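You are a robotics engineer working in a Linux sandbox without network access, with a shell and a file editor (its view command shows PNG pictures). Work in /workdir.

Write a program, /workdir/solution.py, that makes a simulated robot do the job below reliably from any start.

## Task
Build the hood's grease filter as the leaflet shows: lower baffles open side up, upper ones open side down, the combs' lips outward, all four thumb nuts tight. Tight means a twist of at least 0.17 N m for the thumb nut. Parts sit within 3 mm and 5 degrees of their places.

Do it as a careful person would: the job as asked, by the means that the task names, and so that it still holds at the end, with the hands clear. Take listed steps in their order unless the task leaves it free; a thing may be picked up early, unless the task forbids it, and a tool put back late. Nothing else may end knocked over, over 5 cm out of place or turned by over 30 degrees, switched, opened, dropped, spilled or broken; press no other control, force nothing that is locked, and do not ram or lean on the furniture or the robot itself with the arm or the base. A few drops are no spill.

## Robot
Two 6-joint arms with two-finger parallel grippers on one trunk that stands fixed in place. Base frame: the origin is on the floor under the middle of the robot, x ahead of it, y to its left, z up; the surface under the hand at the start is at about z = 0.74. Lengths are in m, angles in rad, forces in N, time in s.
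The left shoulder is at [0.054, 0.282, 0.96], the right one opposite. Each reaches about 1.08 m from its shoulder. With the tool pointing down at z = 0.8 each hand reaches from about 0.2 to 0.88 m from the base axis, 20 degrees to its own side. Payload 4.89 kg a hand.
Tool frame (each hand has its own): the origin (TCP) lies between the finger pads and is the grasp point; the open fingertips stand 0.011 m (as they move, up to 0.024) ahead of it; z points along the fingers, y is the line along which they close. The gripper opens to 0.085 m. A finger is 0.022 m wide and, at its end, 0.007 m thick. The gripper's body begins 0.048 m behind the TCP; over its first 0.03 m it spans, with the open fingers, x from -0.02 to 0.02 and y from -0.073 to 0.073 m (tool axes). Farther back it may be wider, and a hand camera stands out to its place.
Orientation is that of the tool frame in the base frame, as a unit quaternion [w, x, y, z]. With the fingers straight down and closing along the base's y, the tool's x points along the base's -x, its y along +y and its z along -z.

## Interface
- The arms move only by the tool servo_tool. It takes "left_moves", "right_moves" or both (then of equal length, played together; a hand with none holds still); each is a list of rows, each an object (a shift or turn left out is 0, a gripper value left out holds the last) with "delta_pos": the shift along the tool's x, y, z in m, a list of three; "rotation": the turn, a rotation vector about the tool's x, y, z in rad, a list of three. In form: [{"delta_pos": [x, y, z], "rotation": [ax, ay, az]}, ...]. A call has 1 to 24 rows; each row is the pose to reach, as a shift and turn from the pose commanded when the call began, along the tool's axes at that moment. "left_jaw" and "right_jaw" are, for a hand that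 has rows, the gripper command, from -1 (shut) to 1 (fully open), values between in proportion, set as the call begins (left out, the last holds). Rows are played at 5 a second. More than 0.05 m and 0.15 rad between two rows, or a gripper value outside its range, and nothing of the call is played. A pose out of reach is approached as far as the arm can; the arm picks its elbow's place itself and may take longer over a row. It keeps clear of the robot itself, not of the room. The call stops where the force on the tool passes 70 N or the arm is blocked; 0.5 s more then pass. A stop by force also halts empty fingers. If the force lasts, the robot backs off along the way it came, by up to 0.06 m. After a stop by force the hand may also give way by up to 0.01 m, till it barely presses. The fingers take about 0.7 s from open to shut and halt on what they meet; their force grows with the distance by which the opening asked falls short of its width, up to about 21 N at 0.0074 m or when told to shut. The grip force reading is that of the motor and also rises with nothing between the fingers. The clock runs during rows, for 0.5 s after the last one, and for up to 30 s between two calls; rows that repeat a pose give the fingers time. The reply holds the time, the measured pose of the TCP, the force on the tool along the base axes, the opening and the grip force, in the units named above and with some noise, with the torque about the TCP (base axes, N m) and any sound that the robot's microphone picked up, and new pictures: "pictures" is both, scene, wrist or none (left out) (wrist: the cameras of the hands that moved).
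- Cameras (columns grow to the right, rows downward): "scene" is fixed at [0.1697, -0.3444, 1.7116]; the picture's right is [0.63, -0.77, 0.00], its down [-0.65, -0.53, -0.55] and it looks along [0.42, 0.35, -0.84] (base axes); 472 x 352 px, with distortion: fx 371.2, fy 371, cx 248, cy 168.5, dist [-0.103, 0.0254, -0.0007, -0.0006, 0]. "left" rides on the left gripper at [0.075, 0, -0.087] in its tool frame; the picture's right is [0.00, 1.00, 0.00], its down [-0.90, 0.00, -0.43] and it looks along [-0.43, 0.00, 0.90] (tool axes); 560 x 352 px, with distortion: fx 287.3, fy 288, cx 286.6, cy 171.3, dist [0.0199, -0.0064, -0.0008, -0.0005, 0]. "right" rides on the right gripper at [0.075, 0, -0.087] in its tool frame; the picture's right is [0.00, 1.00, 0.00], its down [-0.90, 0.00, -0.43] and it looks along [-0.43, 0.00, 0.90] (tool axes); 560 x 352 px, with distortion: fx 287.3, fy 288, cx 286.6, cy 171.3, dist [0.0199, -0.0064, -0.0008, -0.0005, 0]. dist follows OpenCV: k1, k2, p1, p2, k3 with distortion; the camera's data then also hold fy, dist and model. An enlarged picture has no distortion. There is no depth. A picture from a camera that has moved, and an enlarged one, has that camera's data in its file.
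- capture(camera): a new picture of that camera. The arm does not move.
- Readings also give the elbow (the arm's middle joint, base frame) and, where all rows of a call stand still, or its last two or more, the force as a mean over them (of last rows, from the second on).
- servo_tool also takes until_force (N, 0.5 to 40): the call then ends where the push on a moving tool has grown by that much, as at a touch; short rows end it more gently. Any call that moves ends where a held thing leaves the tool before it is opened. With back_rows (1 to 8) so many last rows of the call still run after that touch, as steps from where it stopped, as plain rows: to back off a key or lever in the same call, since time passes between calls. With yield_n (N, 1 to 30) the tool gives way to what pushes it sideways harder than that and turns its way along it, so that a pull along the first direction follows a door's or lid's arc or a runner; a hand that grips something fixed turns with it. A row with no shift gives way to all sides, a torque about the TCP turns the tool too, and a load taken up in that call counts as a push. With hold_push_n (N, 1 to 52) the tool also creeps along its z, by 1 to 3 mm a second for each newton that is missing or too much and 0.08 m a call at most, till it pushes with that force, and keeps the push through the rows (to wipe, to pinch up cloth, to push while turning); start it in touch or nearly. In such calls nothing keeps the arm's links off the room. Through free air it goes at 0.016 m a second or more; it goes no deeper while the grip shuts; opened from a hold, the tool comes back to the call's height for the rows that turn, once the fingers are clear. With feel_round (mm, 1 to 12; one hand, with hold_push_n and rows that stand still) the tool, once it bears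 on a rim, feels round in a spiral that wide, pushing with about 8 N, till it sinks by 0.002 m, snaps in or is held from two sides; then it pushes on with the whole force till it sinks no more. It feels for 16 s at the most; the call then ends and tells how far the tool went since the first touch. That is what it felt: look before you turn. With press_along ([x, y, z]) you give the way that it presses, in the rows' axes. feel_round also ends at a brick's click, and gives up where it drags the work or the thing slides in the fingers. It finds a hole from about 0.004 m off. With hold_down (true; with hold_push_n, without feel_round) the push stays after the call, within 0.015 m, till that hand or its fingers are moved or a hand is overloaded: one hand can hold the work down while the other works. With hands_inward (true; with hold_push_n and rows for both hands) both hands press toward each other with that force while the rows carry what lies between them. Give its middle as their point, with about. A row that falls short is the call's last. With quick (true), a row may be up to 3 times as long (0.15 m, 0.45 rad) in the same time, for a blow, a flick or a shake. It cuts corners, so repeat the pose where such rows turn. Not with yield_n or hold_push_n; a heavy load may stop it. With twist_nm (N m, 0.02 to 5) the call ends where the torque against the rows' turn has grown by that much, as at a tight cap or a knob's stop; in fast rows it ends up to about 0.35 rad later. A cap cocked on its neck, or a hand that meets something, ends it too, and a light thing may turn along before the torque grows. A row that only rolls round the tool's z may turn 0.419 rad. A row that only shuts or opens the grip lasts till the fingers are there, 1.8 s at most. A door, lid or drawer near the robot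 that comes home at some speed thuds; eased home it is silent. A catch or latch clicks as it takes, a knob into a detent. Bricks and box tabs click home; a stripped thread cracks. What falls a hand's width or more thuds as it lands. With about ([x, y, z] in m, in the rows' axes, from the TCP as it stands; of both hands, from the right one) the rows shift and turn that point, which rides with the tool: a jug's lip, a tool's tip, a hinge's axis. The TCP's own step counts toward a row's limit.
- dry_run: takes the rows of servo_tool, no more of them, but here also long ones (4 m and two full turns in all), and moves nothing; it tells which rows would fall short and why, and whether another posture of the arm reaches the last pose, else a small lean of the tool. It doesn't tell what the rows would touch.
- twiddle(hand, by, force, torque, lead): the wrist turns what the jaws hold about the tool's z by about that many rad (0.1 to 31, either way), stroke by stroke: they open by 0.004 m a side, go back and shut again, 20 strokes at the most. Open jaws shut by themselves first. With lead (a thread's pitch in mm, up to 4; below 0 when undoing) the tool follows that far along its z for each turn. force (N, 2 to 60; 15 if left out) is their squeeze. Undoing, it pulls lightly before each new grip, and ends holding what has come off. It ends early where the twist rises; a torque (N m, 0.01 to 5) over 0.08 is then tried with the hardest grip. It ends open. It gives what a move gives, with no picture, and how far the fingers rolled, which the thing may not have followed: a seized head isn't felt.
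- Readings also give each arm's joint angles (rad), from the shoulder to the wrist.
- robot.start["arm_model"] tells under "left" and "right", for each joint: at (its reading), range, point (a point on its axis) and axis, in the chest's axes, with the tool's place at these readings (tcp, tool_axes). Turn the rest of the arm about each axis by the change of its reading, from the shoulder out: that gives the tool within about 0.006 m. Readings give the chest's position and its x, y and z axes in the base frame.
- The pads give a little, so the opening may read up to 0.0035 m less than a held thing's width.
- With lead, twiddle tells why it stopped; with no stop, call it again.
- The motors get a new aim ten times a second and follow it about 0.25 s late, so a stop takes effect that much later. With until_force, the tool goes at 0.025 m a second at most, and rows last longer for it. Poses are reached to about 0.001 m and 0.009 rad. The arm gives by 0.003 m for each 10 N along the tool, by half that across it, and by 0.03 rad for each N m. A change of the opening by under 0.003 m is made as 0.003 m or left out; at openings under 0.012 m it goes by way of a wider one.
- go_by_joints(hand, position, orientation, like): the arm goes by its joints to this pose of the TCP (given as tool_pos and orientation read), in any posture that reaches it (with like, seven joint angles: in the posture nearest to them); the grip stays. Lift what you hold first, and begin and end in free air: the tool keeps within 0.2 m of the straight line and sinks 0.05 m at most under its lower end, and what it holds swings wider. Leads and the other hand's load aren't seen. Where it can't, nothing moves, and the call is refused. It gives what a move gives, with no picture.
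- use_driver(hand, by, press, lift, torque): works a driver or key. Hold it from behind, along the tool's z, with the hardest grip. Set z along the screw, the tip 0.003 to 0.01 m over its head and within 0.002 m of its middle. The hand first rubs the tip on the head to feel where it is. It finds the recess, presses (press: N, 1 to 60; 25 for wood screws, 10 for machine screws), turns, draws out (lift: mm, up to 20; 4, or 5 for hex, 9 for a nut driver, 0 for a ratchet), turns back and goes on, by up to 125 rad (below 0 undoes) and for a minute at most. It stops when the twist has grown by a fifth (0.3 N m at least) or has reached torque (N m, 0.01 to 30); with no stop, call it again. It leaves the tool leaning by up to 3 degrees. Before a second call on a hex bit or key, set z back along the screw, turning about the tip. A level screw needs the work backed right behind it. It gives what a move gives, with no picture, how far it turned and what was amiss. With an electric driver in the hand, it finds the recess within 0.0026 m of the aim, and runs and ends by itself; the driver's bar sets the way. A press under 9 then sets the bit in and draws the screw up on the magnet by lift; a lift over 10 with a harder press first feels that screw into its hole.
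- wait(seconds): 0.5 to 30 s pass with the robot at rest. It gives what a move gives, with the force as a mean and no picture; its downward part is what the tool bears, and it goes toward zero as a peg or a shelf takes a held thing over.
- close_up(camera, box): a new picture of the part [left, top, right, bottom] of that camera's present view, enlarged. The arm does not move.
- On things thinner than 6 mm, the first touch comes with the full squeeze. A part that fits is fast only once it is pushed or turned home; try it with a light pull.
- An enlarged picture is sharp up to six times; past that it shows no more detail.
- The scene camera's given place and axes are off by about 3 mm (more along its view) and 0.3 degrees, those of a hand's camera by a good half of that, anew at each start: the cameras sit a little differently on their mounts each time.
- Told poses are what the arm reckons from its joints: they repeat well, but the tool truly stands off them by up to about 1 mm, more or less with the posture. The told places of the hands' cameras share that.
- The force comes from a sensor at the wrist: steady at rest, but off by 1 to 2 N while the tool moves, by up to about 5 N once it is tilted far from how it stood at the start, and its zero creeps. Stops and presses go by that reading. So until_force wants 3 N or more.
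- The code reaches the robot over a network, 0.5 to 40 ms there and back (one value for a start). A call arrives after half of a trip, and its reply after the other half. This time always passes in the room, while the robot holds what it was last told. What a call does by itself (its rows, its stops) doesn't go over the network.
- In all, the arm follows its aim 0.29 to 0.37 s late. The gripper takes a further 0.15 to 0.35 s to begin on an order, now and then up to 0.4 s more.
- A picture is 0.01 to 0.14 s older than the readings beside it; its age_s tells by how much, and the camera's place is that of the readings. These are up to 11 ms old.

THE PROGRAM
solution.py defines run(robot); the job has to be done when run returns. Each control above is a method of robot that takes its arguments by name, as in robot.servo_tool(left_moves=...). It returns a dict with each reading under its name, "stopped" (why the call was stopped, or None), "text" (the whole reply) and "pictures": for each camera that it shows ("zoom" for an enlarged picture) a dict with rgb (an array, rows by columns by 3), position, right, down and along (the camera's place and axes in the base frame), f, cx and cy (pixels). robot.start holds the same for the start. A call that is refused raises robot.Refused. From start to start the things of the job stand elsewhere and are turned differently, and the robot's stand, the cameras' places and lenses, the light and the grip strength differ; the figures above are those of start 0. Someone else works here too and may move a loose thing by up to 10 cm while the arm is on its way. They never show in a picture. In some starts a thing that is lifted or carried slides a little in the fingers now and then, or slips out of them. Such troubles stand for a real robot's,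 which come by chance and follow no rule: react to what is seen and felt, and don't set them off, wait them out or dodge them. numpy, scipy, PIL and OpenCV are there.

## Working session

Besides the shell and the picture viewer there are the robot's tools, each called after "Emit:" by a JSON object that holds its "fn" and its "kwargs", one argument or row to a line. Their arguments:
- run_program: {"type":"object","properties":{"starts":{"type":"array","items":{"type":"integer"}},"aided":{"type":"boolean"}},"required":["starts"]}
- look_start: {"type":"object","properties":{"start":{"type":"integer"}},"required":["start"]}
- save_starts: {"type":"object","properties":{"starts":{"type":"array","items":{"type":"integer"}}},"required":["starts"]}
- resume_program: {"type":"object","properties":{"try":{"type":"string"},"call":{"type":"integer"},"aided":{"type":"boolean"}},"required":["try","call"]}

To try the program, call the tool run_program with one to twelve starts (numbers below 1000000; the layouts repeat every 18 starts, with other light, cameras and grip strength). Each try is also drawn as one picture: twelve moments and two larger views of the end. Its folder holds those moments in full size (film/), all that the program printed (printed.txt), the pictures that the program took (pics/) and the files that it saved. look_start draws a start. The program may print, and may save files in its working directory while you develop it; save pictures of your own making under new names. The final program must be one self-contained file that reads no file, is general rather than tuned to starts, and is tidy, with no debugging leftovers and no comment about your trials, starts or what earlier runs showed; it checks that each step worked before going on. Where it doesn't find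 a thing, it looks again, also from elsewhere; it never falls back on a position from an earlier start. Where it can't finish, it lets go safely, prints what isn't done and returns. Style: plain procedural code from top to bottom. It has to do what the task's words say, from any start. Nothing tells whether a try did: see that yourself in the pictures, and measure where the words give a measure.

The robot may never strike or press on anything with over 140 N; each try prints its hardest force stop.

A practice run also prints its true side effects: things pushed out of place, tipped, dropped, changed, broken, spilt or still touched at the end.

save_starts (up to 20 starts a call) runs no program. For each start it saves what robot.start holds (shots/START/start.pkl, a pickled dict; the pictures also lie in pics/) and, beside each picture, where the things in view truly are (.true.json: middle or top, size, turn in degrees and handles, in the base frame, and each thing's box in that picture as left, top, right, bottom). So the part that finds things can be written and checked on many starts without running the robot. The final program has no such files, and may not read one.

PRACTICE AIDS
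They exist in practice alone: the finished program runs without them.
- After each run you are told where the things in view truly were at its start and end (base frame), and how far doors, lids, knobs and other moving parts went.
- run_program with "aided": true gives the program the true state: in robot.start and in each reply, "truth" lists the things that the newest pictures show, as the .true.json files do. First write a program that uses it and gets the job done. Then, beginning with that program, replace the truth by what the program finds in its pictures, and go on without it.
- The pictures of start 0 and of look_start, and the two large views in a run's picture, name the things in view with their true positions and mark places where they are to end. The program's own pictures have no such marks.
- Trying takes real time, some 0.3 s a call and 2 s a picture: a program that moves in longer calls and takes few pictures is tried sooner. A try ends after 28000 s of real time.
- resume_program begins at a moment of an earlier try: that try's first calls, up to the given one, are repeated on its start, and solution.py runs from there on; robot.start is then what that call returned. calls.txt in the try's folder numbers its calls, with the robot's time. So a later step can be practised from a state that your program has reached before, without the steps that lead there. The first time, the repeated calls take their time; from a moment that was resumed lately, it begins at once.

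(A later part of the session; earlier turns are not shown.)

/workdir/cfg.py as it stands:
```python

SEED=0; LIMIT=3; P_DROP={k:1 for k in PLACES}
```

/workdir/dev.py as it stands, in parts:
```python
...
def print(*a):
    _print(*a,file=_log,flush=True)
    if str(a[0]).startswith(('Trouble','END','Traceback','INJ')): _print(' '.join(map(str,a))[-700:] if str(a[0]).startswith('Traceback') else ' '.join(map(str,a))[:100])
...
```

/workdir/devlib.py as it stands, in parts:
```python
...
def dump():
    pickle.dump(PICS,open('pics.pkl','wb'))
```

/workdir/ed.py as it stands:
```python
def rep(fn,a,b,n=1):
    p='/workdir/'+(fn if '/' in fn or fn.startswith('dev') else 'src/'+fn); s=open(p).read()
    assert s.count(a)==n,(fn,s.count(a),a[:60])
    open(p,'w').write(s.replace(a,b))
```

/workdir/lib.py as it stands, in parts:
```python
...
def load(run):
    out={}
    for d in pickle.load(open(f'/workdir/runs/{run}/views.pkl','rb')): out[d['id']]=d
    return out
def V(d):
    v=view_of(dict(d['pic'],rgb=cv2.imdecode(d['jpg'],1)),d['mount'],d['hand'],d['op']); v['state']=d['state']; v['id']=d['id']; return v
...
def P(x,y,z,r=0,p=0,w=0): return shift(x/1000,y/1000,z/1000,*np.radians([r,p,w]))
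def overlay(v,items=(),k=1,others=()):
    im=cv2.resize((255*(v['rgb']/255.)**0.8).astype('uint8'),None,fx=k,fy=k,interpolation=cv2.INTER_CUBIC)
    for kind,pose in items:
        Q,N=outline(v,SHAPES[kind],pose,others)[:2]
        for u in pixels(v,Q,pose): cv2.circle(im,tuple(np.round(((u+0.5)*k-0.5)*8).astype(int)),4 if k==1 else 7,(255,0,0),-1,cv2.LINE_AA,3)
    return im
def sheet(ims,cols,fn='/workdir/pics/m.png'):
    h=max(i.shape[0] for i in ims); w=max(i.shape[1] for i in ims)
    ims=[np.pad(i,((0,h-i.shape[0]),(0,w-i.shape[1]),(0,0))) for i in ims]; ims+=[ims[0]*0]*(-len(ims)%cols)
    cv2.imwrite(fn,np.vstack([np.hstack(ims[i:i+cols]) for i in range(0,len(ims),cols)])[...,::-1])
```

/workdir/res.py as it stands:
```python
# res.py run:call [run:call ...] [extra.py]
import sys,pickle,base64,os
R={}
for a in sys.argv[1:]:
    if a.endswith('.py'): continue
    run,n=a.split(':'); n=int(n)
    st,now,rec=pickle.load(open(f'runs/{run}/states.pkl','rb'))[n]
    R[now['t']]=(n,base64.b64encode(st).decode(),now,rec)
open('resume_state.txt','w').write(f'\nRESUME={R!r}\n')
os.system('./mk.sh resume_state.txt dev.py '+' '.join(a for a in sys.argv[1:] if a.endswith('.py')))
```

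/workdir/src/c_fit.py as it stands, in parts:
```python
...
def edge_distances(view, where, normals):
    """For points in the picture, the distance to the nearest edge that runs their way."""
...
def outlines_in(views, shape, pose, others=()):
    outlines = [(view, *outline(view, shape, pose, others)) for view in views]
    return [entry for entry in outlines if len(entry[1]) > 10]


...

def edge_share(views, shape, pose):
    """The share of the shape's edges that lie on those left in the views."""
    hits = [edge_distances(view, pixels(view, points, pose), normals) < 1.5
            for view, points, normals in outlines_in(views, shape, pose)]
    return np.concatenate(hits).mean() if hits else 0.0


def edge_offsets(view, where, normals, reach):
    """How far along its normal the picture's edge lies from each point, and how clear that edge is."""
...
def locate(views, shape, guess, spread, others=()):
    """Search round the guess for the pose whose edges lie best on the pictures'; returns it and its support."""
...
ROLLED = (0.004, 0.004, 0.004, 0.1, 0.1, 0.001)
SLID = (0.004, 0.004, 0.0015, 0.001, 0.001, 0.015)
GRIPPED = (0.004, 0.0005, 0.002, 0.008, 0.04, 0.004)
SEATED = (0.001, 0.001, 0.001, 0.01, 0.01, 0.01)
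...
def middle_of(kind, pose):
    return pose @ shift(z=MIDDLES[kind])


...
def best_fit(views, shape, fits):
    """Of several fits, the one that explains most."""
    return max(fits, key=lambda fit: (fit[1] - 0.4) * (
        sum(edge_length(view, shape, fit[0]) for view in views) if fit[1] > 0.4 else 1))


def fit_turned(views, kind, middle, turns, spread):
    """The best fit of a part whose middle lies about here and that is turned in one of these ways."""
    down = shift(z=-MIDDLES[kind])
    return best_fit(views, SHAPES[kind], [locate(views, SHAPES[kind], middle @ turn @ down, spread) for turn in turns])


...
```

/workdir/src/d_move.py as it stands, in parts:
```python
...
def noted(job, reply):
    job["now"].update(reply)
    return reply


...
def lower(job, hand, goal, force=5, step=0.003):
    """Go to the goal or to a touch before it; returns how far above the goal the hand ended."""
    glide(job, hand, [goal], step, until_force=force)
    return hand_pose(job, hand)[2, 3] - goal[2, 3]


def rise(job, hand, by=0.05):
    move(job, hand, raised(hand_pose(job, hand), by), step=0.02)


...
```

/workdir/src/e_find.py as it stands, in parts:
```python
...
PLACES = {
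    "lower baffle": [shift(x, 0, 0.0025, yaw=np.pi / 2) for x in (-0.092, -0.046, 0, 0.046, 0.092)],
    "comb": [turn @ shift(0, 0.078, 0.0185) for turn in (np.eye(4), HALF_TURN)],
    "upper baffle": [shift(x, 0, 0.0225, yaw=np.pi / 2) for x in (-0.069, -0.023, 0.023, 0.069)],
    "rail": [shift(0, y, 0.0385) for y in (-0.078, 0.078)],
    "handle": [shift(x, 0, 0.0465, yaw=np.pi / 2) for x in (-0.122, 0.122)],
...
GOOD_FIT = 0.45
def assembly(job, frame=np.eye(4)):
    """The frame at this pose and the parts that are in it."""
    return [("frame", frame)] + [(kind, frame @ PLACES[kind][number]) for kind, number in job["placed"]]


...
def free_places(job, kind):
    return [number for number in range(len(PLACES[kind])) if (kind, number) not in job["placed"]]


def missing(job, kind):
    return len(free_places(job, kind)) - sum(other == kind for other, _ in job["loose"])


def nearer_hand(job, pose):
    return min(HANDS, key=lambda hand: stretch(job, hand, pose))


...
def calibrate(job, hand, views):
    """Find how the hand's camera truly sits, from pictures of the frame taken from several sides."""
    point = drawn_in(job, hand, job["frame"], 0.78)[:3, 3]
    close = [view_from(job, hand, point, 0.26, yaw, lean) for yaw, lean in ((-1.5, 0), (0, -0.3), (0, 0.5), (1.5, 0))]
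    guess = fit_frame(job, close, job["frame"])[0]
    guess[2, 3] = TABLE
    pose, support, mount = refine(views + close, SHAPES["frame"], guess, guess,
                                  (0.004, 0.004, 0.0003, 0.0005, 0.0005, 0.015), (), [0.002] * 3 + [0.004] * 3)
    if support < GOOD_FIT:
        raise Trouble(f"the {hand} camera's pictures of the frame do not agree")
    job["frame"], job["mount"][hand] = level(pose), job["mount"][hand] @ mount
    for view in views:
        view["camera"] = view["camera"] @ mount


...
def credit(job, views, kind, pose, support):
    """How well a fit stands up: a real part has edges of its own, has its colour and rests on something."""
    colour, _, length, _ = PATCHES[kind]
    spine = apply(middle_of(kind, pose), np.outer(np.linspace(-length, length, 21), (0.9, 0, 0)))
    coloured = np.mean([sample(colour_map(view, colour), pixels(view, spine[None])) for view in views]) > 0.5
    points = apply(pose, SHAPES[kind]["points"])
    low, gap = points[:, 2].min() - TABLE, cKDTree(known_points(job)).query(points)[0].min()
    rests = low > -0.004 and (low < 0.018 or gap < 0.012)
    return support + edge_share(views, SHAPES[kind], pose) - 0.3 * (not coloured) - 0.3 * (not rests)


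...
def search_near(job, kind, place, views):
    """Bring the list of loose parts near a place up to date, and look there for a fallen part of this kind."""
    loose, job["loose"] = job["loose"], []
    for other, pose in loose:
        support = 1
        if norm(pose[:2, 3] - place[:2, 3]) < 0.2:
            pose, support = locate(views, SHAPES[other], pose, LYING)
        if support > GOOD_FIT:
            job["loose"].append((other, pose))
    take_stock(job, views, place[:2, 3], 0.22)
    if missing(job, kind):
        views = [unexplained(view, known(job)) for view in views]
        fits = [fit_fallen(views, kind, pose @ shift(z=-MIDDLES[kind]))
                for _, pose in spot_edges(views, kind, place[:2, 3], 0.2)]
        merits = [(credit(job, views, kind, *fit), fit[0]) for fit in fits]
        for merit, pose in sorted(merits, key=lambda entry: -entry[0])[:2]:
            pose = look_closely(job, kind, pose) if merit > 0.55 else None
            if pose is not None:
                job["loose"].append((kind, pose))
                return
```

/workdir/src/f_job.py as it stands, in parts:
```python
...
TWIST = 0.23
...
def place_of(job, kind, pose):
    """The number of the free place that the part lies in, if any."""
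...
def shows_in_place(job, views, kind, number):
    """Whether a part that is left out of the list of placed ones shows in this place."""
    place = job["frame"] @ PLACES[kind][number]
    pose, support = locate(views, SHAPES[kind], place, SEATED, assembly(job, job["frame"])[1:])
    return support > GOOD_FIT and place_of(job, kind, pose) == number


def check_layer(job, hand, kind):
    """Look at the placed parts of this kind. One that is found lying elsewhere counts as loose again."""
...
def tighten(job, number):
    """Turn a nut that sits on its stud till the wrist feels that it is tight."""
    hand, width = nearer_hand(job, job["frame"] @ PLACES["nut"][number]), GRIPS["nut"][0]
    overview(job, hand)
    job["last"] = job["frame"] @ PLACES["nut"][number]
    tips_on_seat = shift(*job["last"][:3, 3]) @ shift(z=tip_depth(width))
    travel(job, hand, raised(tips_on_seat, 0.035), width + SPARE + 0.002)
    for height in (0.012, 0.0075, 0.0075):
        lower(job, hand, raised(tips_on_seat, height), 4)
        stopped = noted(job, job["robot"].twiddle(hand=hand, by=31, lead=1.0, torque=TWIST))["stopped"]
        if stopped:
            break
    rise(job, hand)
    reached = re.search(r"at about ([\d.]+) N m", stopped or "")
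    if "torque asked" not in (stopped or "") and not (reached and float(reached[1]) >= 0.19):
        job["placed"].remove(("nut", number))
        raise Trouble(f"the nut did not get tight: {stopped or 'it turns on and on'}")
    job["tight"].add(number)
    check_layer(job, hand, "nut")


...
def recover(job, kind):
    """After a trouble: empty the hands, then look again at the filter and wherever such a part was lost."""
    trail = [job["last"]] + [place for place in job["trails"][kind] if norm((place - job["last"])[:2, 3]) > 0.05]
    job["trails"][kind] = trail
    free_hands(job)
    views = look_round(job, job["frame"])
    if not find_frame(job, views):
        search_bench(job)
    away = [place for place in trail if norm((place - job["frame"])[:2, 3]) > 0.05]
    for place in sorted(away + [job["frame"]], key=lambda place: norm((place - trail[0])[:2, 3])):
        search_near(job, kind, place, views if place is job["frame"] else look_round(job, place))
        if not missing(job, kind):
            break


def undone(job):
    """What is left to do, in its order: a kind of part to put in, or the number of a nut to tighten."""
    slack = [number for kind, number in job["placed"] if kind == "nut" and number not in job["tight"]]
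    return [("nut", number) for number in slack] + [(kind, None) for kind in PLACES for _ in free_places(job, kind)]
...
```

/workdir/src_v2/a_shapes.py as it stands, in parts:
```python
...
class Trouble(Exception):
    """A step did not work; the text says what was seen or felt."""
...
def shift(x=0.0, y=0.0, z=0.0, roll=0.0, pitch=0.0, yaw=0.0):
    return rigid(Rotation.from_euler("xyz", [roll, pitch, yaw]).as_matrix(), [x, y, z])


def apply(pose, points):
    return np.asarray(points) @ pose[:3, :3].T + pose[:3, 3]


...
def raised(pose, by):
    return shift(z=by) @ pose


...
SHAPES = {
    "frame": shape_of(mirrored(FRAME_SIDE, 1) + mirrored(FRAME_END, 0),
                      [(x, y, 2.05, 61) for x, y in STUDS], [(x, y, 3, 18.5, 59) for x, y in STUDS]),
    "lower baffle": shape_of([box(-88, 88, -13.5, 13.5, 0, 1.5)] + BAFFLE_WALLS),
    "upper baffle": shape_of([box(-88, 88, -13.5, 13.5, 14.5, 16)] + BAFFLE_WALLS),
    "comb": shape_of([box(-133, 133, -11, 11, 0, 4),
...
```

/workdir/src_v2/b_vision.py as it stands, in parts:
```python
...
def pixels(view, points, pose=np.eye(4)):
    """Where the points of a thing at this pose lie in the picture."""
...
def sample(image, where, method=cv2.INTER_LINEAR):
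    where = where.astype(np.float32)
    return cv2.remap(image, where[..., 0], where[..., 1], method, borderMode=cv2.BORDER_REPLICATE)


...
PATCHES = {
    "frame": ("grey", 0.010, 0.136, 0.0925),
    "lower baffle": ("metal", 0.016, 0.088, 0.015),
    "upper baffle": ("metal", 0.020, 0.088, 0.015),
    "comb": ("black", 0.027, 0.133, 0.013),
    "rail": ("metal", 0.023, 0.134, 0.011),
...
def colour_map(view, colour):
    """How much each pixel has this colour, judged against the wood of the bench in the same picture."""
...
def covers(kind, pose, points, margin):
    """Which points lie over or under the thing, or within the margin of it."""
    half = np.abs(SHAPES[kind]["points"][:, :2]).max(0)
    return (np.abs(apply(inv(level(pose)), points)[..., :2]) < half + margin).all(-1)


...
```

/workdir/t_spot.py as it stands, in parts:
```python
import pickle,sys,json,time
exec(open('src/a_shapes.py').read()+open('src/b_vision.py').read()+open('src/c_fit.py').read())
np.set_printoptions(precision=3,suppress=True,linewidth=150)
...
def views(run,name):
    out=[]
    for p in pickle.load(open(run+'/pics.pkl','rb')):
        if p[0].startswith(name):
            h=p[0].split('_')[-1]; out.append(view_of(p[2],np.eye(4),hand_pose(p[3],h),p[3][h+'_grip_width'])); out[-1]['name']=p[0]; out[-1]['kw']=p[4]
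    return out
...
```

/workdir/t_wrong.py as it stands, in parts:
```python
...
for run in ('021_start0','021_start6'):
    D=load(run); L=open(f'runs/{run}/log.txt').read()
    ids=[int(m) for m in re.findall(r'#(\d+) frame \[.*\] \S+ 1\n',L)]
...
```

View /workdir/pics/m.png

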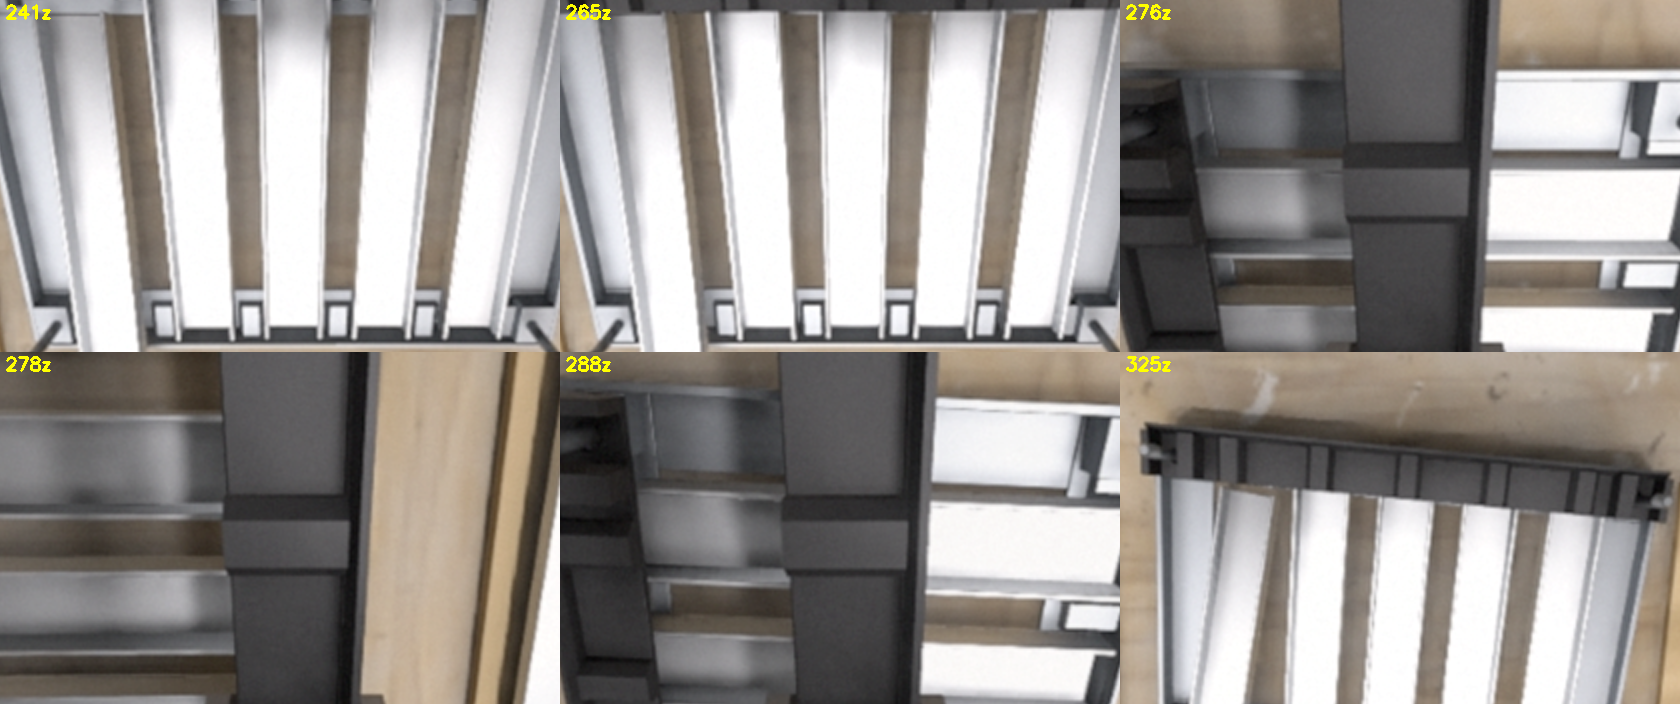

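```bash
cd /workdir; awk '/^== #/{n=substr($2,2)+0} n>=40&&n<=148' runs/022_start10/log.txt | grep -v "^~  *#.*lying\|^~   credit" | cut -c1-130 | head -70; grep -n "seat lower baffle 0" runs/022_start10/log.txt
```

```text
== #43 t74  lower baffle 0
  #48 close lower baffle [615.1 375.5 746.0 0.1 -0.1 -0.1] 0.72 share 0.82 credit 1.54 
  plan left fair [599.1 375.5 774.7 0.0 0.0 -0.1] w 30.0 room 7.1
  #51 gripped left w 30.0 F [0.2, 0.3, 1.5]
  #53 held [16.0 -0.9 -30.1 0.0 0.7 0.1] 0.48
  #57 held [10.0 -0.9 -29.7 -0.1 1.0 0.4] 0.59
  #57 frame [588.1 178.3 739.4 0.0 0.0 88.3] 0.77 2
  #61 held [22.1 -1.1 -31.1 -0.3 2.6 0.3] 0.68
  #61 frame [587.8 178.5 739.3 0.0 0.0 88.3] 0.76 2
  #65 held [34.6 -0.6 -31.6 -0.3 2.1 0.2] 0.53
  #65 frame [587.9 178.6 739.5 0.0 0.0 88.3] 0.77 2
  #69 held [33.8 -0.9 -31.7 -0.2 2.2 0.1] 0.61
  #69 frame [587.8 178.5 739.4 0.0 0.0 88.4] 0.79 2
  #75 lower short 1.9 F [0.8, 1.0, 3.5]
  #79 frame [588.0 178.3 739.4 0.0 0.0 88.3] 0.69 1
~ seat lower baffle 0 [0.0 1.5 0.2 0.1 0.5 -1.6] 0.53 True
== #79 t158  lower baffle 1
  #83 close lower baffle [615.4 434.7 745.9 -0.5 -0.0 -0.1] 0.69 share 0.77 credit 1.46 
  plan left fair [599.4 434.7 774.6 0.0 0.0 -0.1] w 30.0 room 7.4
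  #86 gripped left w 30.0 F [-0.3, 0.4, 1.2]
  #88 held [16.2 -0.9 -29.9 0.2 0.0 -0.0] 0.83
   #89 t178 STOP stopped in row 8 (left hand): the held thing left the tool; the commanded pose is now the measured one 
Trouble: the lower baffle slipped out of the left hand
== #89 t178 RECOVER lower baffle 1
  #97 frame [587.9 178.4 739.4 0.0 0.0 88.3] 0.67 2
  #95 frame [679.0 178.0 738.9 0.0 0.0 90.0] 0.22 2
  #93 frame [626.0 -40.1 743.9 0.0 0.0 85.9] 0.25 2
  #97 frame [587.9 178.4 739.4 0.0 0.0 88.3] 0.67 2
  stock missing {'lower baffle': 1}
~  #97 fallen lower baffle [581.2 252.5 756.5 -179.8 0.3 178.2] 0.62
~  #97 fallen lower baffle [608.0 61.0 763.3 96.0 6.1 178.0] 0.51
~  #97 fallen lower baffle [581.2 252.5 756.5 179.5 -0.4 -1.8] 0.68
~  #97 fallen lower baffle [604.6 66.5 783.2 -132.9 0.3 175.4] 0.51
~  #97 fallen lower baffle [814.5 207.6 774.1 -141.7 -3.2 13.7] 0.40
~  #97 fallen lower baffle [779.2 90.0 788.0 104.2 8.4 -176.4] 0.34
~  #97 fallen lower baffle [797.4 206.5 798.4 51.1 1.2 24.1] 0.33
~  #97 fallen lower baffle [773.7 107.7 819.5 178.9 4.2 -179.9] 0.35
~  #103 fallen lower baffle [590.1 252.3 757.7 -179.6 -0.2 -1.8] 0.71
~  #103 fallen lower baffle [590.1 252.3 757.7 -179.6 -0.2 -1.8] 0.71
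  #103 close lower baffle [590.1 252.3 757.6 -179.7 -0.2 -1.8] 0.71 share 0.75 credit 1.46 
== #103 t207  lower baffle 1
~  #109 fallen lower baffle [590.3 252.3 757.7 -179.8 -0.1 -1.8] 0.72
~  #109 fallen lower baffle [590.3 252.3 757.7 -179.8 -0.1 -1.8] 0.72
  #109 close lower baffle [590.3 252.3 757.7 -179.8 -0.1 -1.8] 0.72 share 0.75 credit 1.48 
  plan left ROUGH [615.3 251.5 767.4 0.2 -0.1 -1.8] w 30.0 room 7.7
  #112 gripped left w 30.0 F [0.4, 0.2, 0.6]
  #117 gripped right w 16.0 F [0.4, 0.1, 2.7]
  passed over
  #123 lower short 6.0 F [0.4, 0.5, 0.1]
  aside [421.0 31.0 755.0 90.0 0.0 -90.0]
== #125 t262  lower baffle 1
~  #132 fallen lower baffle [420.7 31.4 753.5 89.6 -0.0 -90.1] 0.69
~  #132 fallen lower baffle [420.7 31.4 753.5 89.6 -0.0 -90.1] 0.69
  #132 close lower baffle [420.7 31.4 753.5 89.6 -0.0 -90.1] 0.69 share 0.87 credit 1.56 
  plan left ROUGH [412.9 56.4 779.0 -0.4 -0.0 -90.1] w 16.0 room 24.9
  #135 gripped left w 15.5 F [0.4, 0.5, 1.5]
  #140 gripped right w 30.4 F [0.3, -0.6, 2.6]
  passed over
  #146 lower short 5.8 F [0.0, 0.8, 0.1]
  aside [421.0 31.0 740.0 0.0 0.0 -90.0]
== #148 t322  lower baffle 1
  #153 close lower baffle [421.2 31.6 738.6 0.0 -0.1 -90.2] 0.69 share 0.82 credit 1.52 
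  plan left fair [421.1 15.6 767.3 0.0 0.0 89.8] w 30.0 room 19.4
  #156 gripped left w 30.0 F [-0.3, 0.1, 1.2]
  #158 held [17.2 -0.4 -31.4 -0.1 -0.2 179.9] 0.79
  #162 held [17.5 -0.8 -30.5 -0.1 -0.2 179.9] 0.81
  #162 frame [588.0 178.7 739.1 0.0 0.0 88.4] 0.66 2
  #168 lower short 0.3 F [0.7, -0.1, 0.2]
  #172 frame [588.2 178.3 739.5 0.0 0.0 88.3] 0.67 1
~ seat lower baffle 0 [0.3 1.6 0.3 0.2 0.6 -1.7] 0.54 True
62:~ seat lower baffle 0 [0.0 1.5 0.2 0.1 0.5 -1.6] 0.53 True
144:~ seat lower baffle 0 [0.3 1.6 0.3 0.2 0.6 -1.7] 0.54 True
157:~ seat lower baffle 0 [0.2 2.6 0.6 0.1 0.4 -1.4] 0.58 True
171:~ seat lower baffle 0 [0.1 2.4 0.5 0.1 0.5 -1.3] 0.57 True
186:~ seat lower baffle 0 [0.2 2.3 0.4 0.1 0.5 -1.3] 0.57 True
```

```bash
cd /workdir; cat > sh.py <<'E'
# sh.py run id... : views with the held part as known after them
from lib import *
run=sys.argv[1]; D=load(run); ims=[]; ids=sorted(D)
for a in sys.argv[2:]:
    v=V(D[int(a)]); st=D[ids[min(ids.index(int(a))+1,len(ids)-1)]]['state'] if D[ids[min(ids.index(int(a))+1,len(ids)-1)]]['state']['held'] else v['state']
    im=overlay(v,[(k,v['hand']@h) for k,h in st['held'].values()])
    cv2.putText(im,a,(5,18),0,0.6,(255,255,0),2); ims.append(im)
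sheet(ims,3)
E
python3 sh.py 022_start10 53 55 57 59 61 63 65 69 79
```

```text
(no output)
```

View /workdir/pics/m.png

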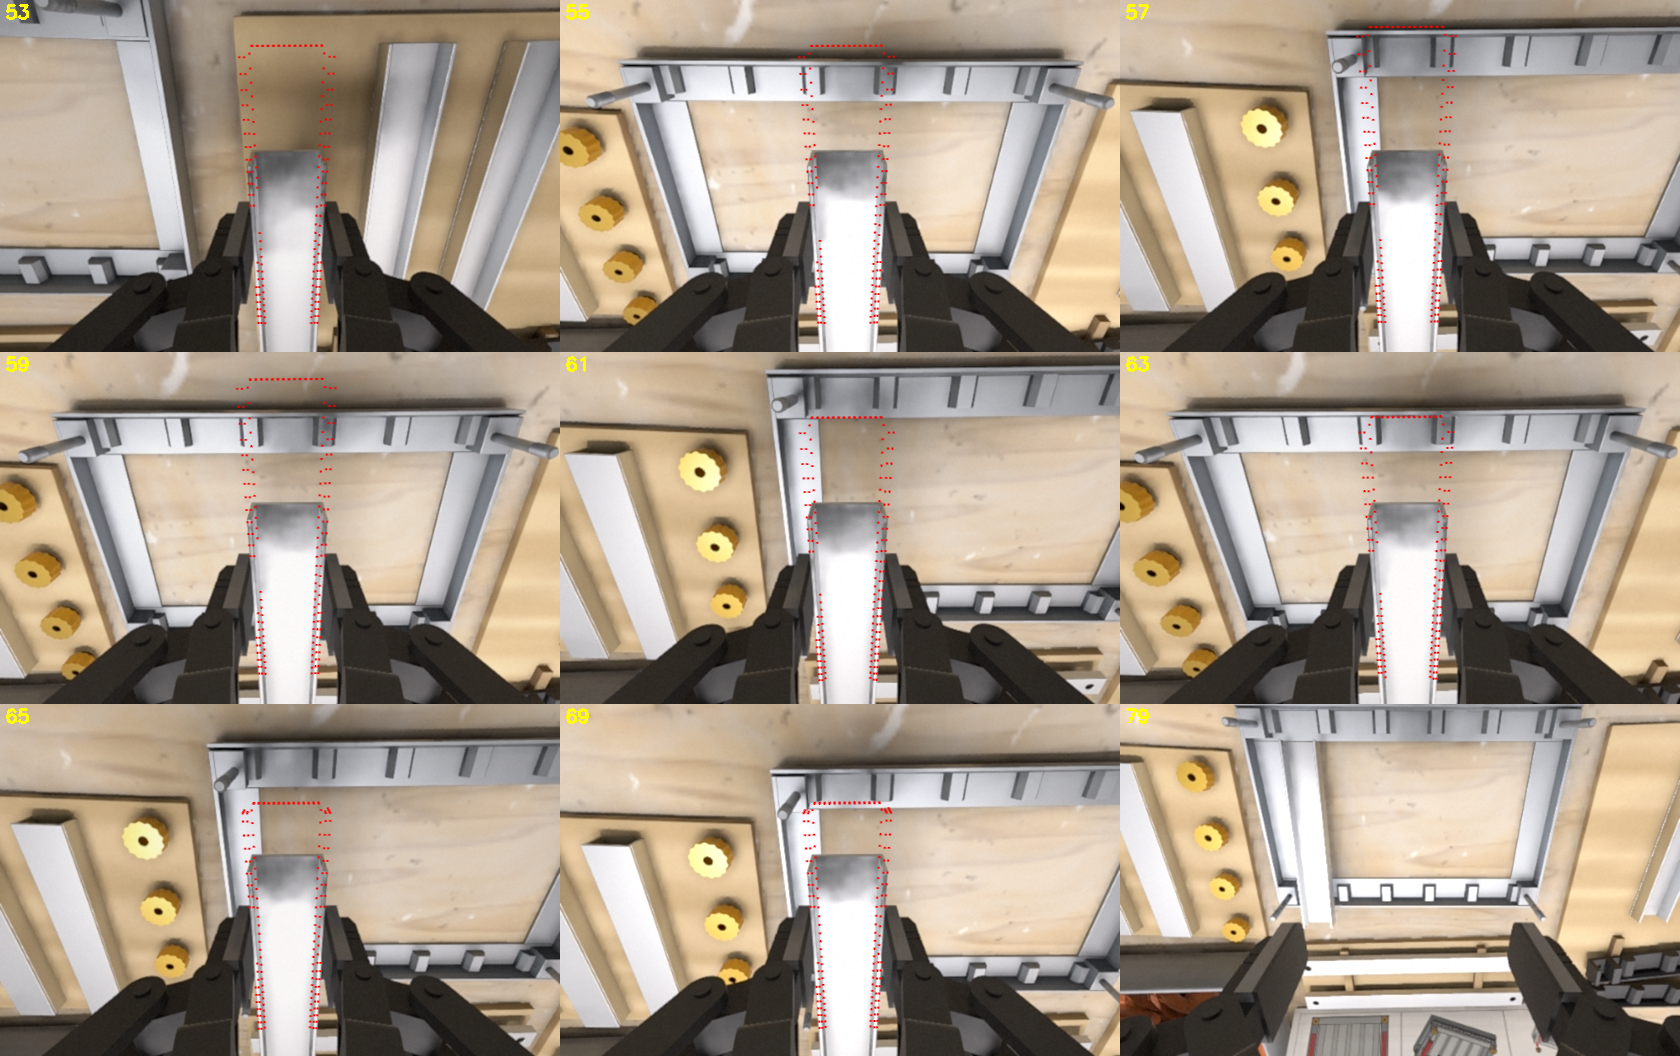

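```bash
cd /workdir; for r in 1 3 7 14; do echo "--- $r"; grep -v "^~" runs/022_start$r/log.txt | grep -B13 -A24 "did not get tight" | grep -v "frame \[\|held \[" | sed 's/stopped in row/row/' | cut -c1-140; done
```

```text
--- 1
  #545 close nut [422.2 30.3 739.3 0.4 -4.1 -0.0] 0.75 share 0.92 credit 1.67 
  plan left fair [422.2 30.3 771.0 0.0 0.0 0.0] w 24.0 room 59.7
  #548 gripped left w 23.0 F [-1.0, -1.1, 0.3]
  #560 lower short 8.3 F [-1.4, -1.7, 0.8]
== #562 t1537  tighten 1 19
  #567 lower short 0.6 F [-0.5, -0.8, 0.2]
  #569 lower short -0.4 F [-0.5, -0.5, 0.3]
  #571 lower short -0.1 F [0.3, -0.8, 0.1]
   #572 t1713 STOP it turns too hard, or the strokes slip, at about 0.16 N m 1.571
Trouble: the nut did not get tight: it turns too hard, or the strokes slip, at about 0.16 N m
== #573 t1714 RECOVER nut 18
  stock missing {'nut': 1}
  #593 close nut [677.7 -90.9 792.0 1.1 -1.6 -0.0] 0.77 share 0.61 credit 1.38 
== #593 t1762  nut 18
  #597 close nut [677.9 -90.7 791.9 1.3 -2.2 -0.0] 0.77 share 0.64 credit 1.41 
== #597 t1767  tighten 1 19
  #601 lower short 0.8 F [0.0, -1.3, 0.6]
   #602 t1790 STOP the twist at the wrist rose to the torque asked for 0.297
The filter is built and its four nuts are tight.
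== #608 t1802  end 19
END calls 608 placed 19 tight 4 t 1802 real 1574
--- 3
== #493 t894  nut 15
  #497 close nut [651.4 -86.2 749.0 -2.2 -2.0 0.0] 0.78 share 0.91 credit 1.69 
  plan right fair [651.4 -86.2 780.6 0.0 0.0 0.0] w 24.0 room 14.7
  #500 gripped right w 23.1 F [-0.1, 0.4, -0.3]
  #512 lower short 8.4 F [0.0, 0.2, 0.4]
== #514 t927  tighten 3 16
  #519 lower short -0.4 F [0.0, 0.0, 0.8]
  #521 lower short 0.0 F [-0.3, 0.3, 0.5]
  #523 lower short 0.6 F [-0.5, 0.0, 0.4]
Trouble: the nut did not get tight: it turns on and on
== #525 t1157 RECOVER nut 15
  stock missing {'nut': 1}
  #543 close nut [470.0 178.0 790.1 -0.9 -1.0 0.0] 0.78 share 0.60 credit 1.38 
== #543 t1190  nut 15
  #547 close nut [470.1 177.7 790.1 -1.2 -0.8 0.0] 0.79 share 0.62 credit 1.41 
== #547 t1195  tighten 3 16
  #551 lower short -0.8 F [0.1, -0.2, 1.1]
   #552 t1220 STOP the twist at the wrist rose to the torque asked for 0.349
== #555 t1226  nut 16
  #560 close nut [587.6 -104.2 748.0 1.9 -3.5 -0.1] 0.76 share 0.88 credit 1.64 
  plan right fair [587.6 -104.2 779.7 0.0 0.0 0.0] w 24.0 room 34.9
  #563 gripped right w 23.1 F [-0.6, 0.3, 0.3]
  #575 lower short 10.2 F [-0.4, 0.1, 1.0]
   #576 t1265 STOP row 2 (right hand): it sank and bears again, or is held from two sides; the commanded pose is now the measured one 
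== #578 t1268  tighten 0 17
  #583 lower short 0.1 F [-0.8, 0.0, 1.4]
  #585 lower short 0.1 F [-0.3, -0.5, 0.1]
--- 7
== #487 t1449  nut 18
  #491 close nut [626.4 -101.7 748.1 -1.1 -4.3 0.0] 0.77 share 0.92 credit 1.69 
  plan right fair [626.4 -101.7 779.8 0.0 0.0 -34.4] w 24.0 room 17.1
  #494 gripped right w 23.1 F [-0.3, -0.2, 0.3]
  #502 lower short 8.3 F [-0.3, -0.4, 0.7]
== #504 t1479  tighten 2 19
  #508 lower short 0.0 F [0.0, -0.4, -0.3]
  #510 lower short -0.1 F [0.3, -0.9, 0.2]
  #512 lower short -0.2 F [0.2, -0.9, -0.7]
Trouble: the nut did not get tight: it turns on and on
== #514 t1711 RECOVER nut 18
  stock missing {'nut': 1}
  #534 close nut [609.6 -31.3 793.4 0.0 -1.7 -0.0] 0.76 share 0.70 credit 1.46 
== #534 t1756  nut 18
  #538 close nut [609.7 -31.3 793.6 0.7 -2.2 -0.0] 0.75 share 0.68 credit 1.43 
== #538 t1761  tighten 2 19
  #542 lower short -0.4 F [1.0, -0.6, -0.2]
   #543 t1790 STOP the twist at the wrist rose to the torque asked for 0.838
The filter is built and its four nuts are tight.
== #549 t1803  end 19
END calls 549 placed 19 tight 4 t 1803 real 1575
--- 14
  #524 close nut [638.3 -5.5 748.8 -1.8 -4.6 0.1] 0.71 share 0.89 credit 1.59 
  plan left fair [638.3 -5.5 780.4 0.0 0.0 68.8] w 24.0 room 18.3
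  #528 gripped left w 23.2 F [0.0, 0.1, -1.0]
  #540 lower short 9.2 F [0.3, 0.1, -1.1]
== #542 t1435  tighten 2 19
  #546 lower short 0.2 F [0.2, -0.2, -0.6]
  #548 lower short -0.5 F [-0.3, 0.2, -0.5]
  #550 lower short -0.0 F [0.0, 0.0, -0.5]
   #551 t1600 STOP it turns too hard, or the strokes slip, at about 0.17 N m 1.92
Trouble: the nut did not get tight: it turns too hard, or the strokes slip, at about 0.17 N m
== #552 t1601 RECOVER nut 18
  stock missing {'nut': 1}
  #570 close nut [787.9 300.1 790.4 0.0 -2.2 -0.0] 0.69 share 0.51 credit 1.19 
== #570 t1638  nut 18
  #574 close nut [787.7 299.9 790.7 -0.3 -1.7 0.0] 0.69 share 0.55 credit 1.23 
== #574 t1643  tighten 2 19
  #578 lower short 0.3 F [0.5, 0.2, -0.2]
   #579 t1669 STOP the twist at the wrist rose to the torque asked for 1.03
The filter is built and its four nuts are tight.
== #585 t1680  end 19
END calls 585 placed 19 tight 4 t 1680 real 1470
```

```bash
cd /workdir; cat > t_ends.py <<'E'
exec(open('lib.py').read())
import re
def ends_share(views,shape,pose,others=()):
    cw=np.abs(shape['ways'][:,1])>0.9
    ends=dict(shape,points=shape['points'][cw],ways=shape['ways'][cw],bulge=shape['bulge'][cw])
    hits=[edge_distances(view,pixels(view,points,pose),normals)<1.5 for view,points,normals in outlines_in(views,ends,pose,others)]
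    return np.concatenate(hits).mean() if hits else -1
def ends_sup(views,shape,pose,others=()):
    cw=np.abs(shape['ways'][:,1])>0.9
    ends=dict(shape,points=shape['points'][cw],ways=shape['ways'][cw],bulge=shape['bulge'][cw])
    out=[]
    for view,points,normals in outlines_in(views,ends,pose,others):
        o,c=edge_offsets(view,pixels(view,points,pose),normals,1.5); out.append(np.sqrt(c)*np.exp(-0.5*(o/0.9)**2))
    return np.concatenate(out).mean() if out else -1
R=[]
for run in sys.argv[2:]:
    D=load(run); L=open(f'runs/{run}/log.txt').read(); ids=sorted(D)
    for m in re.finditer(r'#(\d+) held \[(.*)\] (\S+)\n(  #\d+ frame)?',L):
        i=int(m[1]); vs=[V(D[j]) for j in ([ids[ids.index(i)-1],i] if m[4] else [i])]
        (kind,_),=vs[-1]['state']['held'].values()
        if 'baffle' not in kind: continue
        vs=[dict(v,camera=inv(v['hand'])@v['camera'],hand=np.eye(4)) for v in vs]; held=P(*map(float,m[2].split()))
        R.append(('held%d'%len(vs),run,i,kind,True,float(m[3]),ends_share(vs,SHAPES[kind],held),ends_sup(vs,SHAPES[kind],held)))
        if len(vs)==2:
            p,s=locate(vs,SHAPES[kind],held@shift(-0.028*held[0,0]),GRIPPED)
            if abs((p-held)[0,3])>0.004: R.append(('held2',run,i,kind,False,s,ends_share(vs,SHAPES[kind],p),ends_sup(vs,SHAPES[kind],p)))
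    for m in re.finditer(r'#(\d+) frame \[(.*)\] \S+ 1\n(?=~? +seat)',L):
        i=int(m[1]); v=V(D[i]); job=v['state']; job['frame']=P(*map(float,m[2].split())); kind,n=job['placed'][-1]
        job['placed'].pop(); oth=assembly(job,job['frame'])[1:]; place=job['frame']@PLACES[kind][n]
        p0=None
        for ok,d in ((True,0),(False,0.008),(False,-0.02)):
            p,s=locate([v],SHAPES[kind],place@shift(d),SEATED,oth)
            if ok: p0=p
            if ok or norm((p-p0)[:2,3])>0.004: R.append(('seat',run,i,kind,ok,s,ends_share([v],SHAPES[kind],p,oth),ends_sup([v],SHAPES[kind],p,oth)))
        free=[k for k in free_places(job,kind) if k!=n]
        if free:
            job['placed'].append((kind,n))
            p,s=locate([v],SHAPES[kind],job['frame']@PLACES[kind][free[0]],SEATED,assembly(job,job['frame'])[1:])
            R.append(('absent',run,i,kind,False,s,ends_share([v],SHAPES[kind],p,oth),ends_sup([v],SHAPES[kind],p,oth)))
pickle.dump(R,open(sys.argv[1],'wb'))
E
(python3 t_ends.py e1.pkl 021_start0 021_start6 021_start9 021_start13 022_start1 022_start2 022_start3 022_start4 & python3 t_ends.py e2.pkl 022_start5 022_start7 022_start8 022_start10 022_start11 022_start12 022_start14 022_start15; wait); python3 - <<'E'
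import pickle,numpy as np
np.set_printoptions(precision=2,suppress=True,linewidth=170)
R=pickle.load(open('/workdir/e1.pkl','rb'))+pickle.load(open('/workdir/e2.pkl','rb'))
for key in sorted({(r[0],r[3],r[4]) for r in R}):
    a=np.array([r[5:] for r in R if (r[0],r[3],r[4])==key])
    q=(0,3,10,50) if key[2] else (50,90,97,100)
    print(str(key).ljust(36),len(a),'sup',np.percentile(a[:,0],q),'share',np.percentile(a[:,1],q),'esup',np.percentile(a[:,2],q))
for r in R:
    if r[4] and 'baffle' in r[3] and r[7]<0.4: print(r[:4],np.array(r[5:]))
E
```

```text
('absent', 'comb', False)            16 sup [0.27 0.33 0.34 0.35] share [0.21 0.27 0.3  0.31] esup [0.29 0.34 0.36 0.37]
('absent', 'handle', False)          15 sup [0.31 0.39 0.41 0.42] share [0.33 0.42 0.47 0.5 ] esup [0.35 0.52 0.55 0.56]
('absent', 'lower baffle', False)    64 sup [0.25 0.36 0.38 0.4 ] share [1. 1. 1. 1.] esup [0.99 1.   1.   1.  ]
('absent', 'nut', False)             45 sup [0.23 0.34 0.37 0.42] share [0.25 0.52 0.63 0.64] esup [0.25 0.46 0.51 0.67]
('absent', 'rail', False)            15 sup [0.41 0.45 0.47 0.48] share [0.56 0.69 0.72 0.74] esup [0.58 0.64 0.69 0.72]
('absent', 'upper baffle', False)    45 sup [0.53 0.59 0.62 0.67] share [1. 1. 1. 1.] esup [0.98 1.   1.   1.  ]
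('held1', 'lower baffle', True)      81 sup [0.48 0.76 0.79 0.83] share [0.   0.79 0.86 0.93] esup [0.   0.76 0.82 0.9 ]
('held1', 'upper baffle', True)      63 sup [0.75 0.78 0.88 0.94] share [1. 1. 1. 1.] esup [0.9  0.95 0.97 0.98]
('held2', 'lower baffle', False)     84 sup [0.64 0.68 0.7  0.73] share [-1.    0.    0.15  1.  ] esup [-1.    0.    0.13  0.84]
('held2', 'lower baffle', True)      84 sup [0.53 0.62 0.67 0.76] share [0.54 0.81 0.86 0.95] esup [0.47 0.67 0.75 0.89]
('held2', 'upper baffle', False)     66 sup [0.68 0.72 0.75 0.78] share [-1. -1. -1. -1.] esup [-1. -1. -1. -1.]
('held2', 'upper baffle', True)      66 sup [0.62 0.63 0.72 0.81] share [0.61 0.71 0.75 0.96] esup [0.4  0.57 0.67 0.88]
('seat', 'comb', False)              57 sup [0.4  0.49 0.53 0.54] share [0.34 0.45 0.47 0.48] esup [0.33 0.42 0.43 0.46]
('seat', 'comb', True)               33 sup [0.51 0.55 0.69 0.76] share [0.71 0.76 0.82 0.87] esup [0.65 0.68 0.77 0.84]
('seat', 'handle', False)            59 sup [0.45 0.52 0.55 0.56] share [0.09 0.19 0.27 0.43] esup [0.19 0.35 0.37 0.47]
('seat', 'handle', True)             30 sup [0.52 0.52 0.58 0.64] share [0.65 0.66 0.7  0.84] esup [0.63 0.69 0.73 0.78]
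('seat', 'lower baffle', False)      160 sup [0.55 0.63 0.67 0.75] share [0.   0.31 0.33 0.68] esup [0.04 0.27 0.36 0.63]
('seat', 'lower baffle', True)       80 sup [0.5  0.55 0.63 0.68] share [0.67 0.82 0.87 0.92] esup [0.61 0.9  0.92 0.97]
('seat', 'nut', False)               98 sup [0.3  0.41 0.43 0.56] share [0.1  0.44 0.52 0.65] esup [0.2  0.44 0.54 0.79]
('seat', 'nut', True)                60 sup [0.65 0.67 0.7  0.78] share [-1.   -1.   -1.    0.68] esup [-1.   -1.   -1.    0.74]
('seat', 'rail', False)              58 sup [0.59 0.72 0.75 0.78] share [0.21 0.53 0.6  0.67] esup [0.33 0.61 0.72 0.76]
('seat', 'rail', True)               30 sup [0.68 0.7  0.73 0.85] share [0.66 0.68 0.75 0.85] esup [0.67 0.68 0.76 0.91]
('seat', 'upper baffle', False)      120 sup [0.55 0.66 0.69 0.73] share [0.   0.33 0.52 0.98] esup [0.   0.33 0.45 0.67]
('seat', 'upper baffle', True)       60 sup [0.46 0.57 0.6  0.74] share [1. 1. 1. 1.] esup [0.98 0.99 0.99 1.  ]
('held2', '022_start8', 219, 'upper baffle') [0.62 0.77 0.4 ]
('held1', '022_start10', 53, 'lower baffle') [0.48 0.   0.  ]
```

```bash
cd /workdir; python3 - <<'E'
from ed import rep
rep('c_fit.py','''def edge_share(views, shape, pose):
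    """The share of the shape's edges that lie on those left in the views."""
    hits = [edge_distances(view, pixels(view, points, pose), normals) < 1.5
            for view, points, normals in outlines_in(views, shape, pose)]
    return np.concatenate(hits).mean() if hits else 0.0
''','''def edge_share(views, shape, pose, others=()):
    """The share of the shape's edges that lie on those left in the views."""
    hits = [edge_distances(view, pixels(view, points, pose), normals) < 1.5
            for view, points, normals in outlines_in(views, shape, pose, others)]
    return np.concatenate(hits).mean() if hits else 0.0


def ends_share(views, shape, pose, others=()):
    """The same for a long part's crosswise edges, which alone tell a shift along it."""
    across = np.abs(shape["ways"][:, 1]) > 0.9
    ends = {key: shape[key][across] for key in ("points", "ways", "bulge")}
    return edge_share(views, dict(shape, **ends), pose, others)


def colour_share(views, kind, pose):
    """The share of a part's middle line that has its colour."""
    colour, _, length, _ = PATCHES[kind]
    spine = apply(middle_of(kind, pose), np.outer(np.linspace(-length, length, 21), (0.9, 0, 0)))
    return np.mean([sample(colour_map(view, colour), pixels(view, spine[None])) for view in views])
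''')
rep('e_find.py','''    colour, _, length, _ = PATCHES[kind]
    spine = apply(middle_of(kind, pose), np.outer(np.linspace(-length, length, 21), (0.9, 0, 0)))
    coloured = np.mean([sample(colour_map(view, colour), pixels(view, spine[None])) for view in views]) > 0.5
''','''    coloured = colour_share(views, kind, pose) > 0.5
''')
rep('c_fit.py','''SLID = (''','''ALONG = (0.04, 0.0005, 0.0005, 0.004, 0.004, 0.004)
SLID = (''')
rep('c_fit.py','''    return best_fit(views, SHAPES[kind], [locate(views, SHAPES[kind], middle @ turn @ down, spread) for turn in turns])
''','''    fit = best_fit(views, SHAPES[kind], [locate(views, SHAPES[kind], middle @ turn @ down, spread) for turn in turns])
    if kind != "nut" and fit[1] > 0.4 and ends_share(views, SHAPES[kind], fit[0]) < 0.6:
        slid = locate(views, SHAPES[kind], fit[0], ALONG)[0]
        fit = best_fit(views, SHAPES[kind], [fit, locate(views, SHAPES[kind], slid, SEATED)])
    return fit
''')
rep('f_job.py','''    if support < GOOD_FIT:
        raise Trouble(f"the {kind} does not show in''','''    if support < GOOD_FIT or "baffle" in kind and ends_share(views, SHAPES[kind], held) < 0.35:
        raise Trouble(f"the {kind} does not show in''')
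rep('f_job.py','''    place = job["frame"] @ PLACES[kind][number]
    pose, support = locate(views, SHAPES[kind], place, SEATED, assembly(job, job["frame"])[1:])
    return support > GOOD_FIT and place_of(job, kind, pose) == number
''','''    others = assembly(job, job["frame"])[1:]
    pose, support = locate(views, SHAPES[kind], job["frame"] @ PLACES[kind][number], SEATED, others)
    return (support > GOOD_FIT and place_of(job, kind, pose) == number and colour_share(views, kind, pose) > 0.4
            and (kind == "nut" or ends_share(views, SHAPES[kind], pose, others) > 0.55))
''')
rep('f_job.py','''        place = job["frame"] @ PLACES[kind][number]
        job["placed"].remove((kind, number))
''','''        place, lost = job["frame"] @ PLACES[kind][number], missing(job, kind)
        job["placed"].remove((kind, number))
''')
rep('f_job.py','''            if missing(job, kind):
                job["placed"].append((kind, number))''','''            if missing(job, kind) > lost:
                job["placed"].append((kind, number))''')
rep('f_job.py','''    for height in (0.012, 0.0075, 0.0075):
        lower(job, hand, raised(tips_on_seat, height), 4)
        stopped = noted(job, job["robot"].twiddle(hand=hand, by=31, lead=1.0, torque=TWIST))["stopped"]
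        if stopped:
            break
    rise(job, hand)
    reached = re.search(r"at about ([\\d.]+) N m", stopped or "")
    if "torque asked" not in (stopped or "") and not (reached and float(reached[1]) >= 0.19):
        job["placed"].remove(("nut", number))
        raise Trouble(f"the nut did not get tight: {stopped or 'it turns on and on'}")
''','''    for height in [0.012] + [0.0075] * 5:
        lower(job, hand, raised(tips_on_seat, height), 4)
        reply = noted(job, job["robot"].twiddle(hand=hand, by=31, lead=1.0, torque=TWIST))
        stopped = reply["stopped"] or "it turns on and on"
        if "torque asked" in stopped:
            break
    rise(job, hand)
    reached = re.search(r"at about ([\\d.]+) N m", stopped)
    if "torque asked" not in stopped and not (reached and float(reached[1]) >= 0.19):
        job["placed"].remove(("nut", number))
        raise Trouble(f"the nut did not get tight: {stopped}")
''')
rep('f_job.py','''        if not missing(job, kind):
            break
''','''        if not missing(job, kind):
            break
    if not any(covers("frame", job["frame"], pose[:3, 3], 0.02) for _, pose in job["loose"]):
        top = [layer for layer in PLACES if len(free_places(job, layer)) < len(PLACES[layer])][-1:]
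        for layer in top:
            check_layer(job, nearer_hand(job, job["frame"]), layer)
''')
E
cat > t_col2.py <<'E'
exec(open('lib.py').read())
import re
R={}
for run in sys.argv[1:]:
    D=load(run); L=open(f'runs/{run}/log.txt').read()
    for m in re.finditer(r'#(\d+) frame \[(.*)\] \S+ 1\n(?=~? +seat)',L):
        i=int(m[1]); v=V(D[i]); job=v['state']; job['frame']=P(*map(float,m[2].split())); kind,_=job['placed'][-1]
        for n in range(len(PLACES[kind])):
            R.setdefault((kind,(kind,n) in job['placed']),[]).append(colour_share([v],kind,job['frame']@PLACES[kind][n]))
for k in sorted(R): print(k,len(R[k]),np.percentile(R[k],(0,3,10,50) if k[1] else (50,90,97,100)))
E
python3 t_col2.py $(cd runs; ls -d 021* 022*)
```

```text
('comb', False) 16 [0.62 0.7  0.72 0.73]
('comb', True) 50 [0.63 0.72 0.86 1.  ]
('handle', False) 15 [0. 0. 0. 0.]
('handle', True) 45 [1. 1. 1. 1.]
('lower baffle', False) 160 [0.3  0.42 0.51 0.64]
('lower baffle', True) 240 [1. 1. 1. 1.]
('nut', False) 90 [0.12 0.32 0.37 0.39]
('nut', True) 150 [0.7  0.72 0.74 0.86]
('rail', False) 15 [0.68 0.7  0.7  0.7 ]
('rail', True) 45 [0.94 0.94 0.95 0.95]
('upper baffle', False) 90 [0.46 0.65 0.68 0.71]
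('upper baffle', True) 150 [1. 1. 1. 1.]
```

```bash
cd /workdir; python3 - <<'E'
from ed import rep
rep('f_job.py','''    return (support > GOOD_FIT and place_of(job, kind, pose) == number and colour_share(views, kind, pose) > 0.4
            and (kind == "nut" or ends_share(views, SHAPES[kind], pose, others) > 0.55))
''','''    return (support > GOOD_FIT and place_of(job, kind, pose) == number
            and (PATCHES[kind][0] != "metal" or colour_share(views, kind, pose) > 0.82)
            and (kind == "nut" or ends_share(views, SHAPES[kind], pose, others) > 0.55))
''')
rep('f_job.py','''    if not any(covers("frame", job["frame"], pose[:3, 3], 0.02) for _, pose in job["loose"]):
        top = [layer for layer in PLACES if len(free_places(job, layer)) < len(PLACES[layer])][-1:]
        for layer in top:
            check_layer(job, nearer_hand(job, job["frame"]), layer)
''','''    if job["placed"] and not any(covers("frame", job["frame"], pose[:3, 3], 0.02) for _, pose in job["loose"]):
        check_layer(job, nearer_hand(job, job["frame"]), job["placed"][-1][0])
''')
E
cat > lim.py <<'E'

_un=undone
def undone(job): return _un(job) if len(job['placed'])<LIMIT else []
E
echo "LIMIT=3" > cfg.py; python3 res.py 022_start10:79 cfg.py lim.py; grep -n "^ *79 \|^79" runs/022_start10/calls.txt | head -2
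```

```text
1535 solution.py
79:79 158.2 s capture
```

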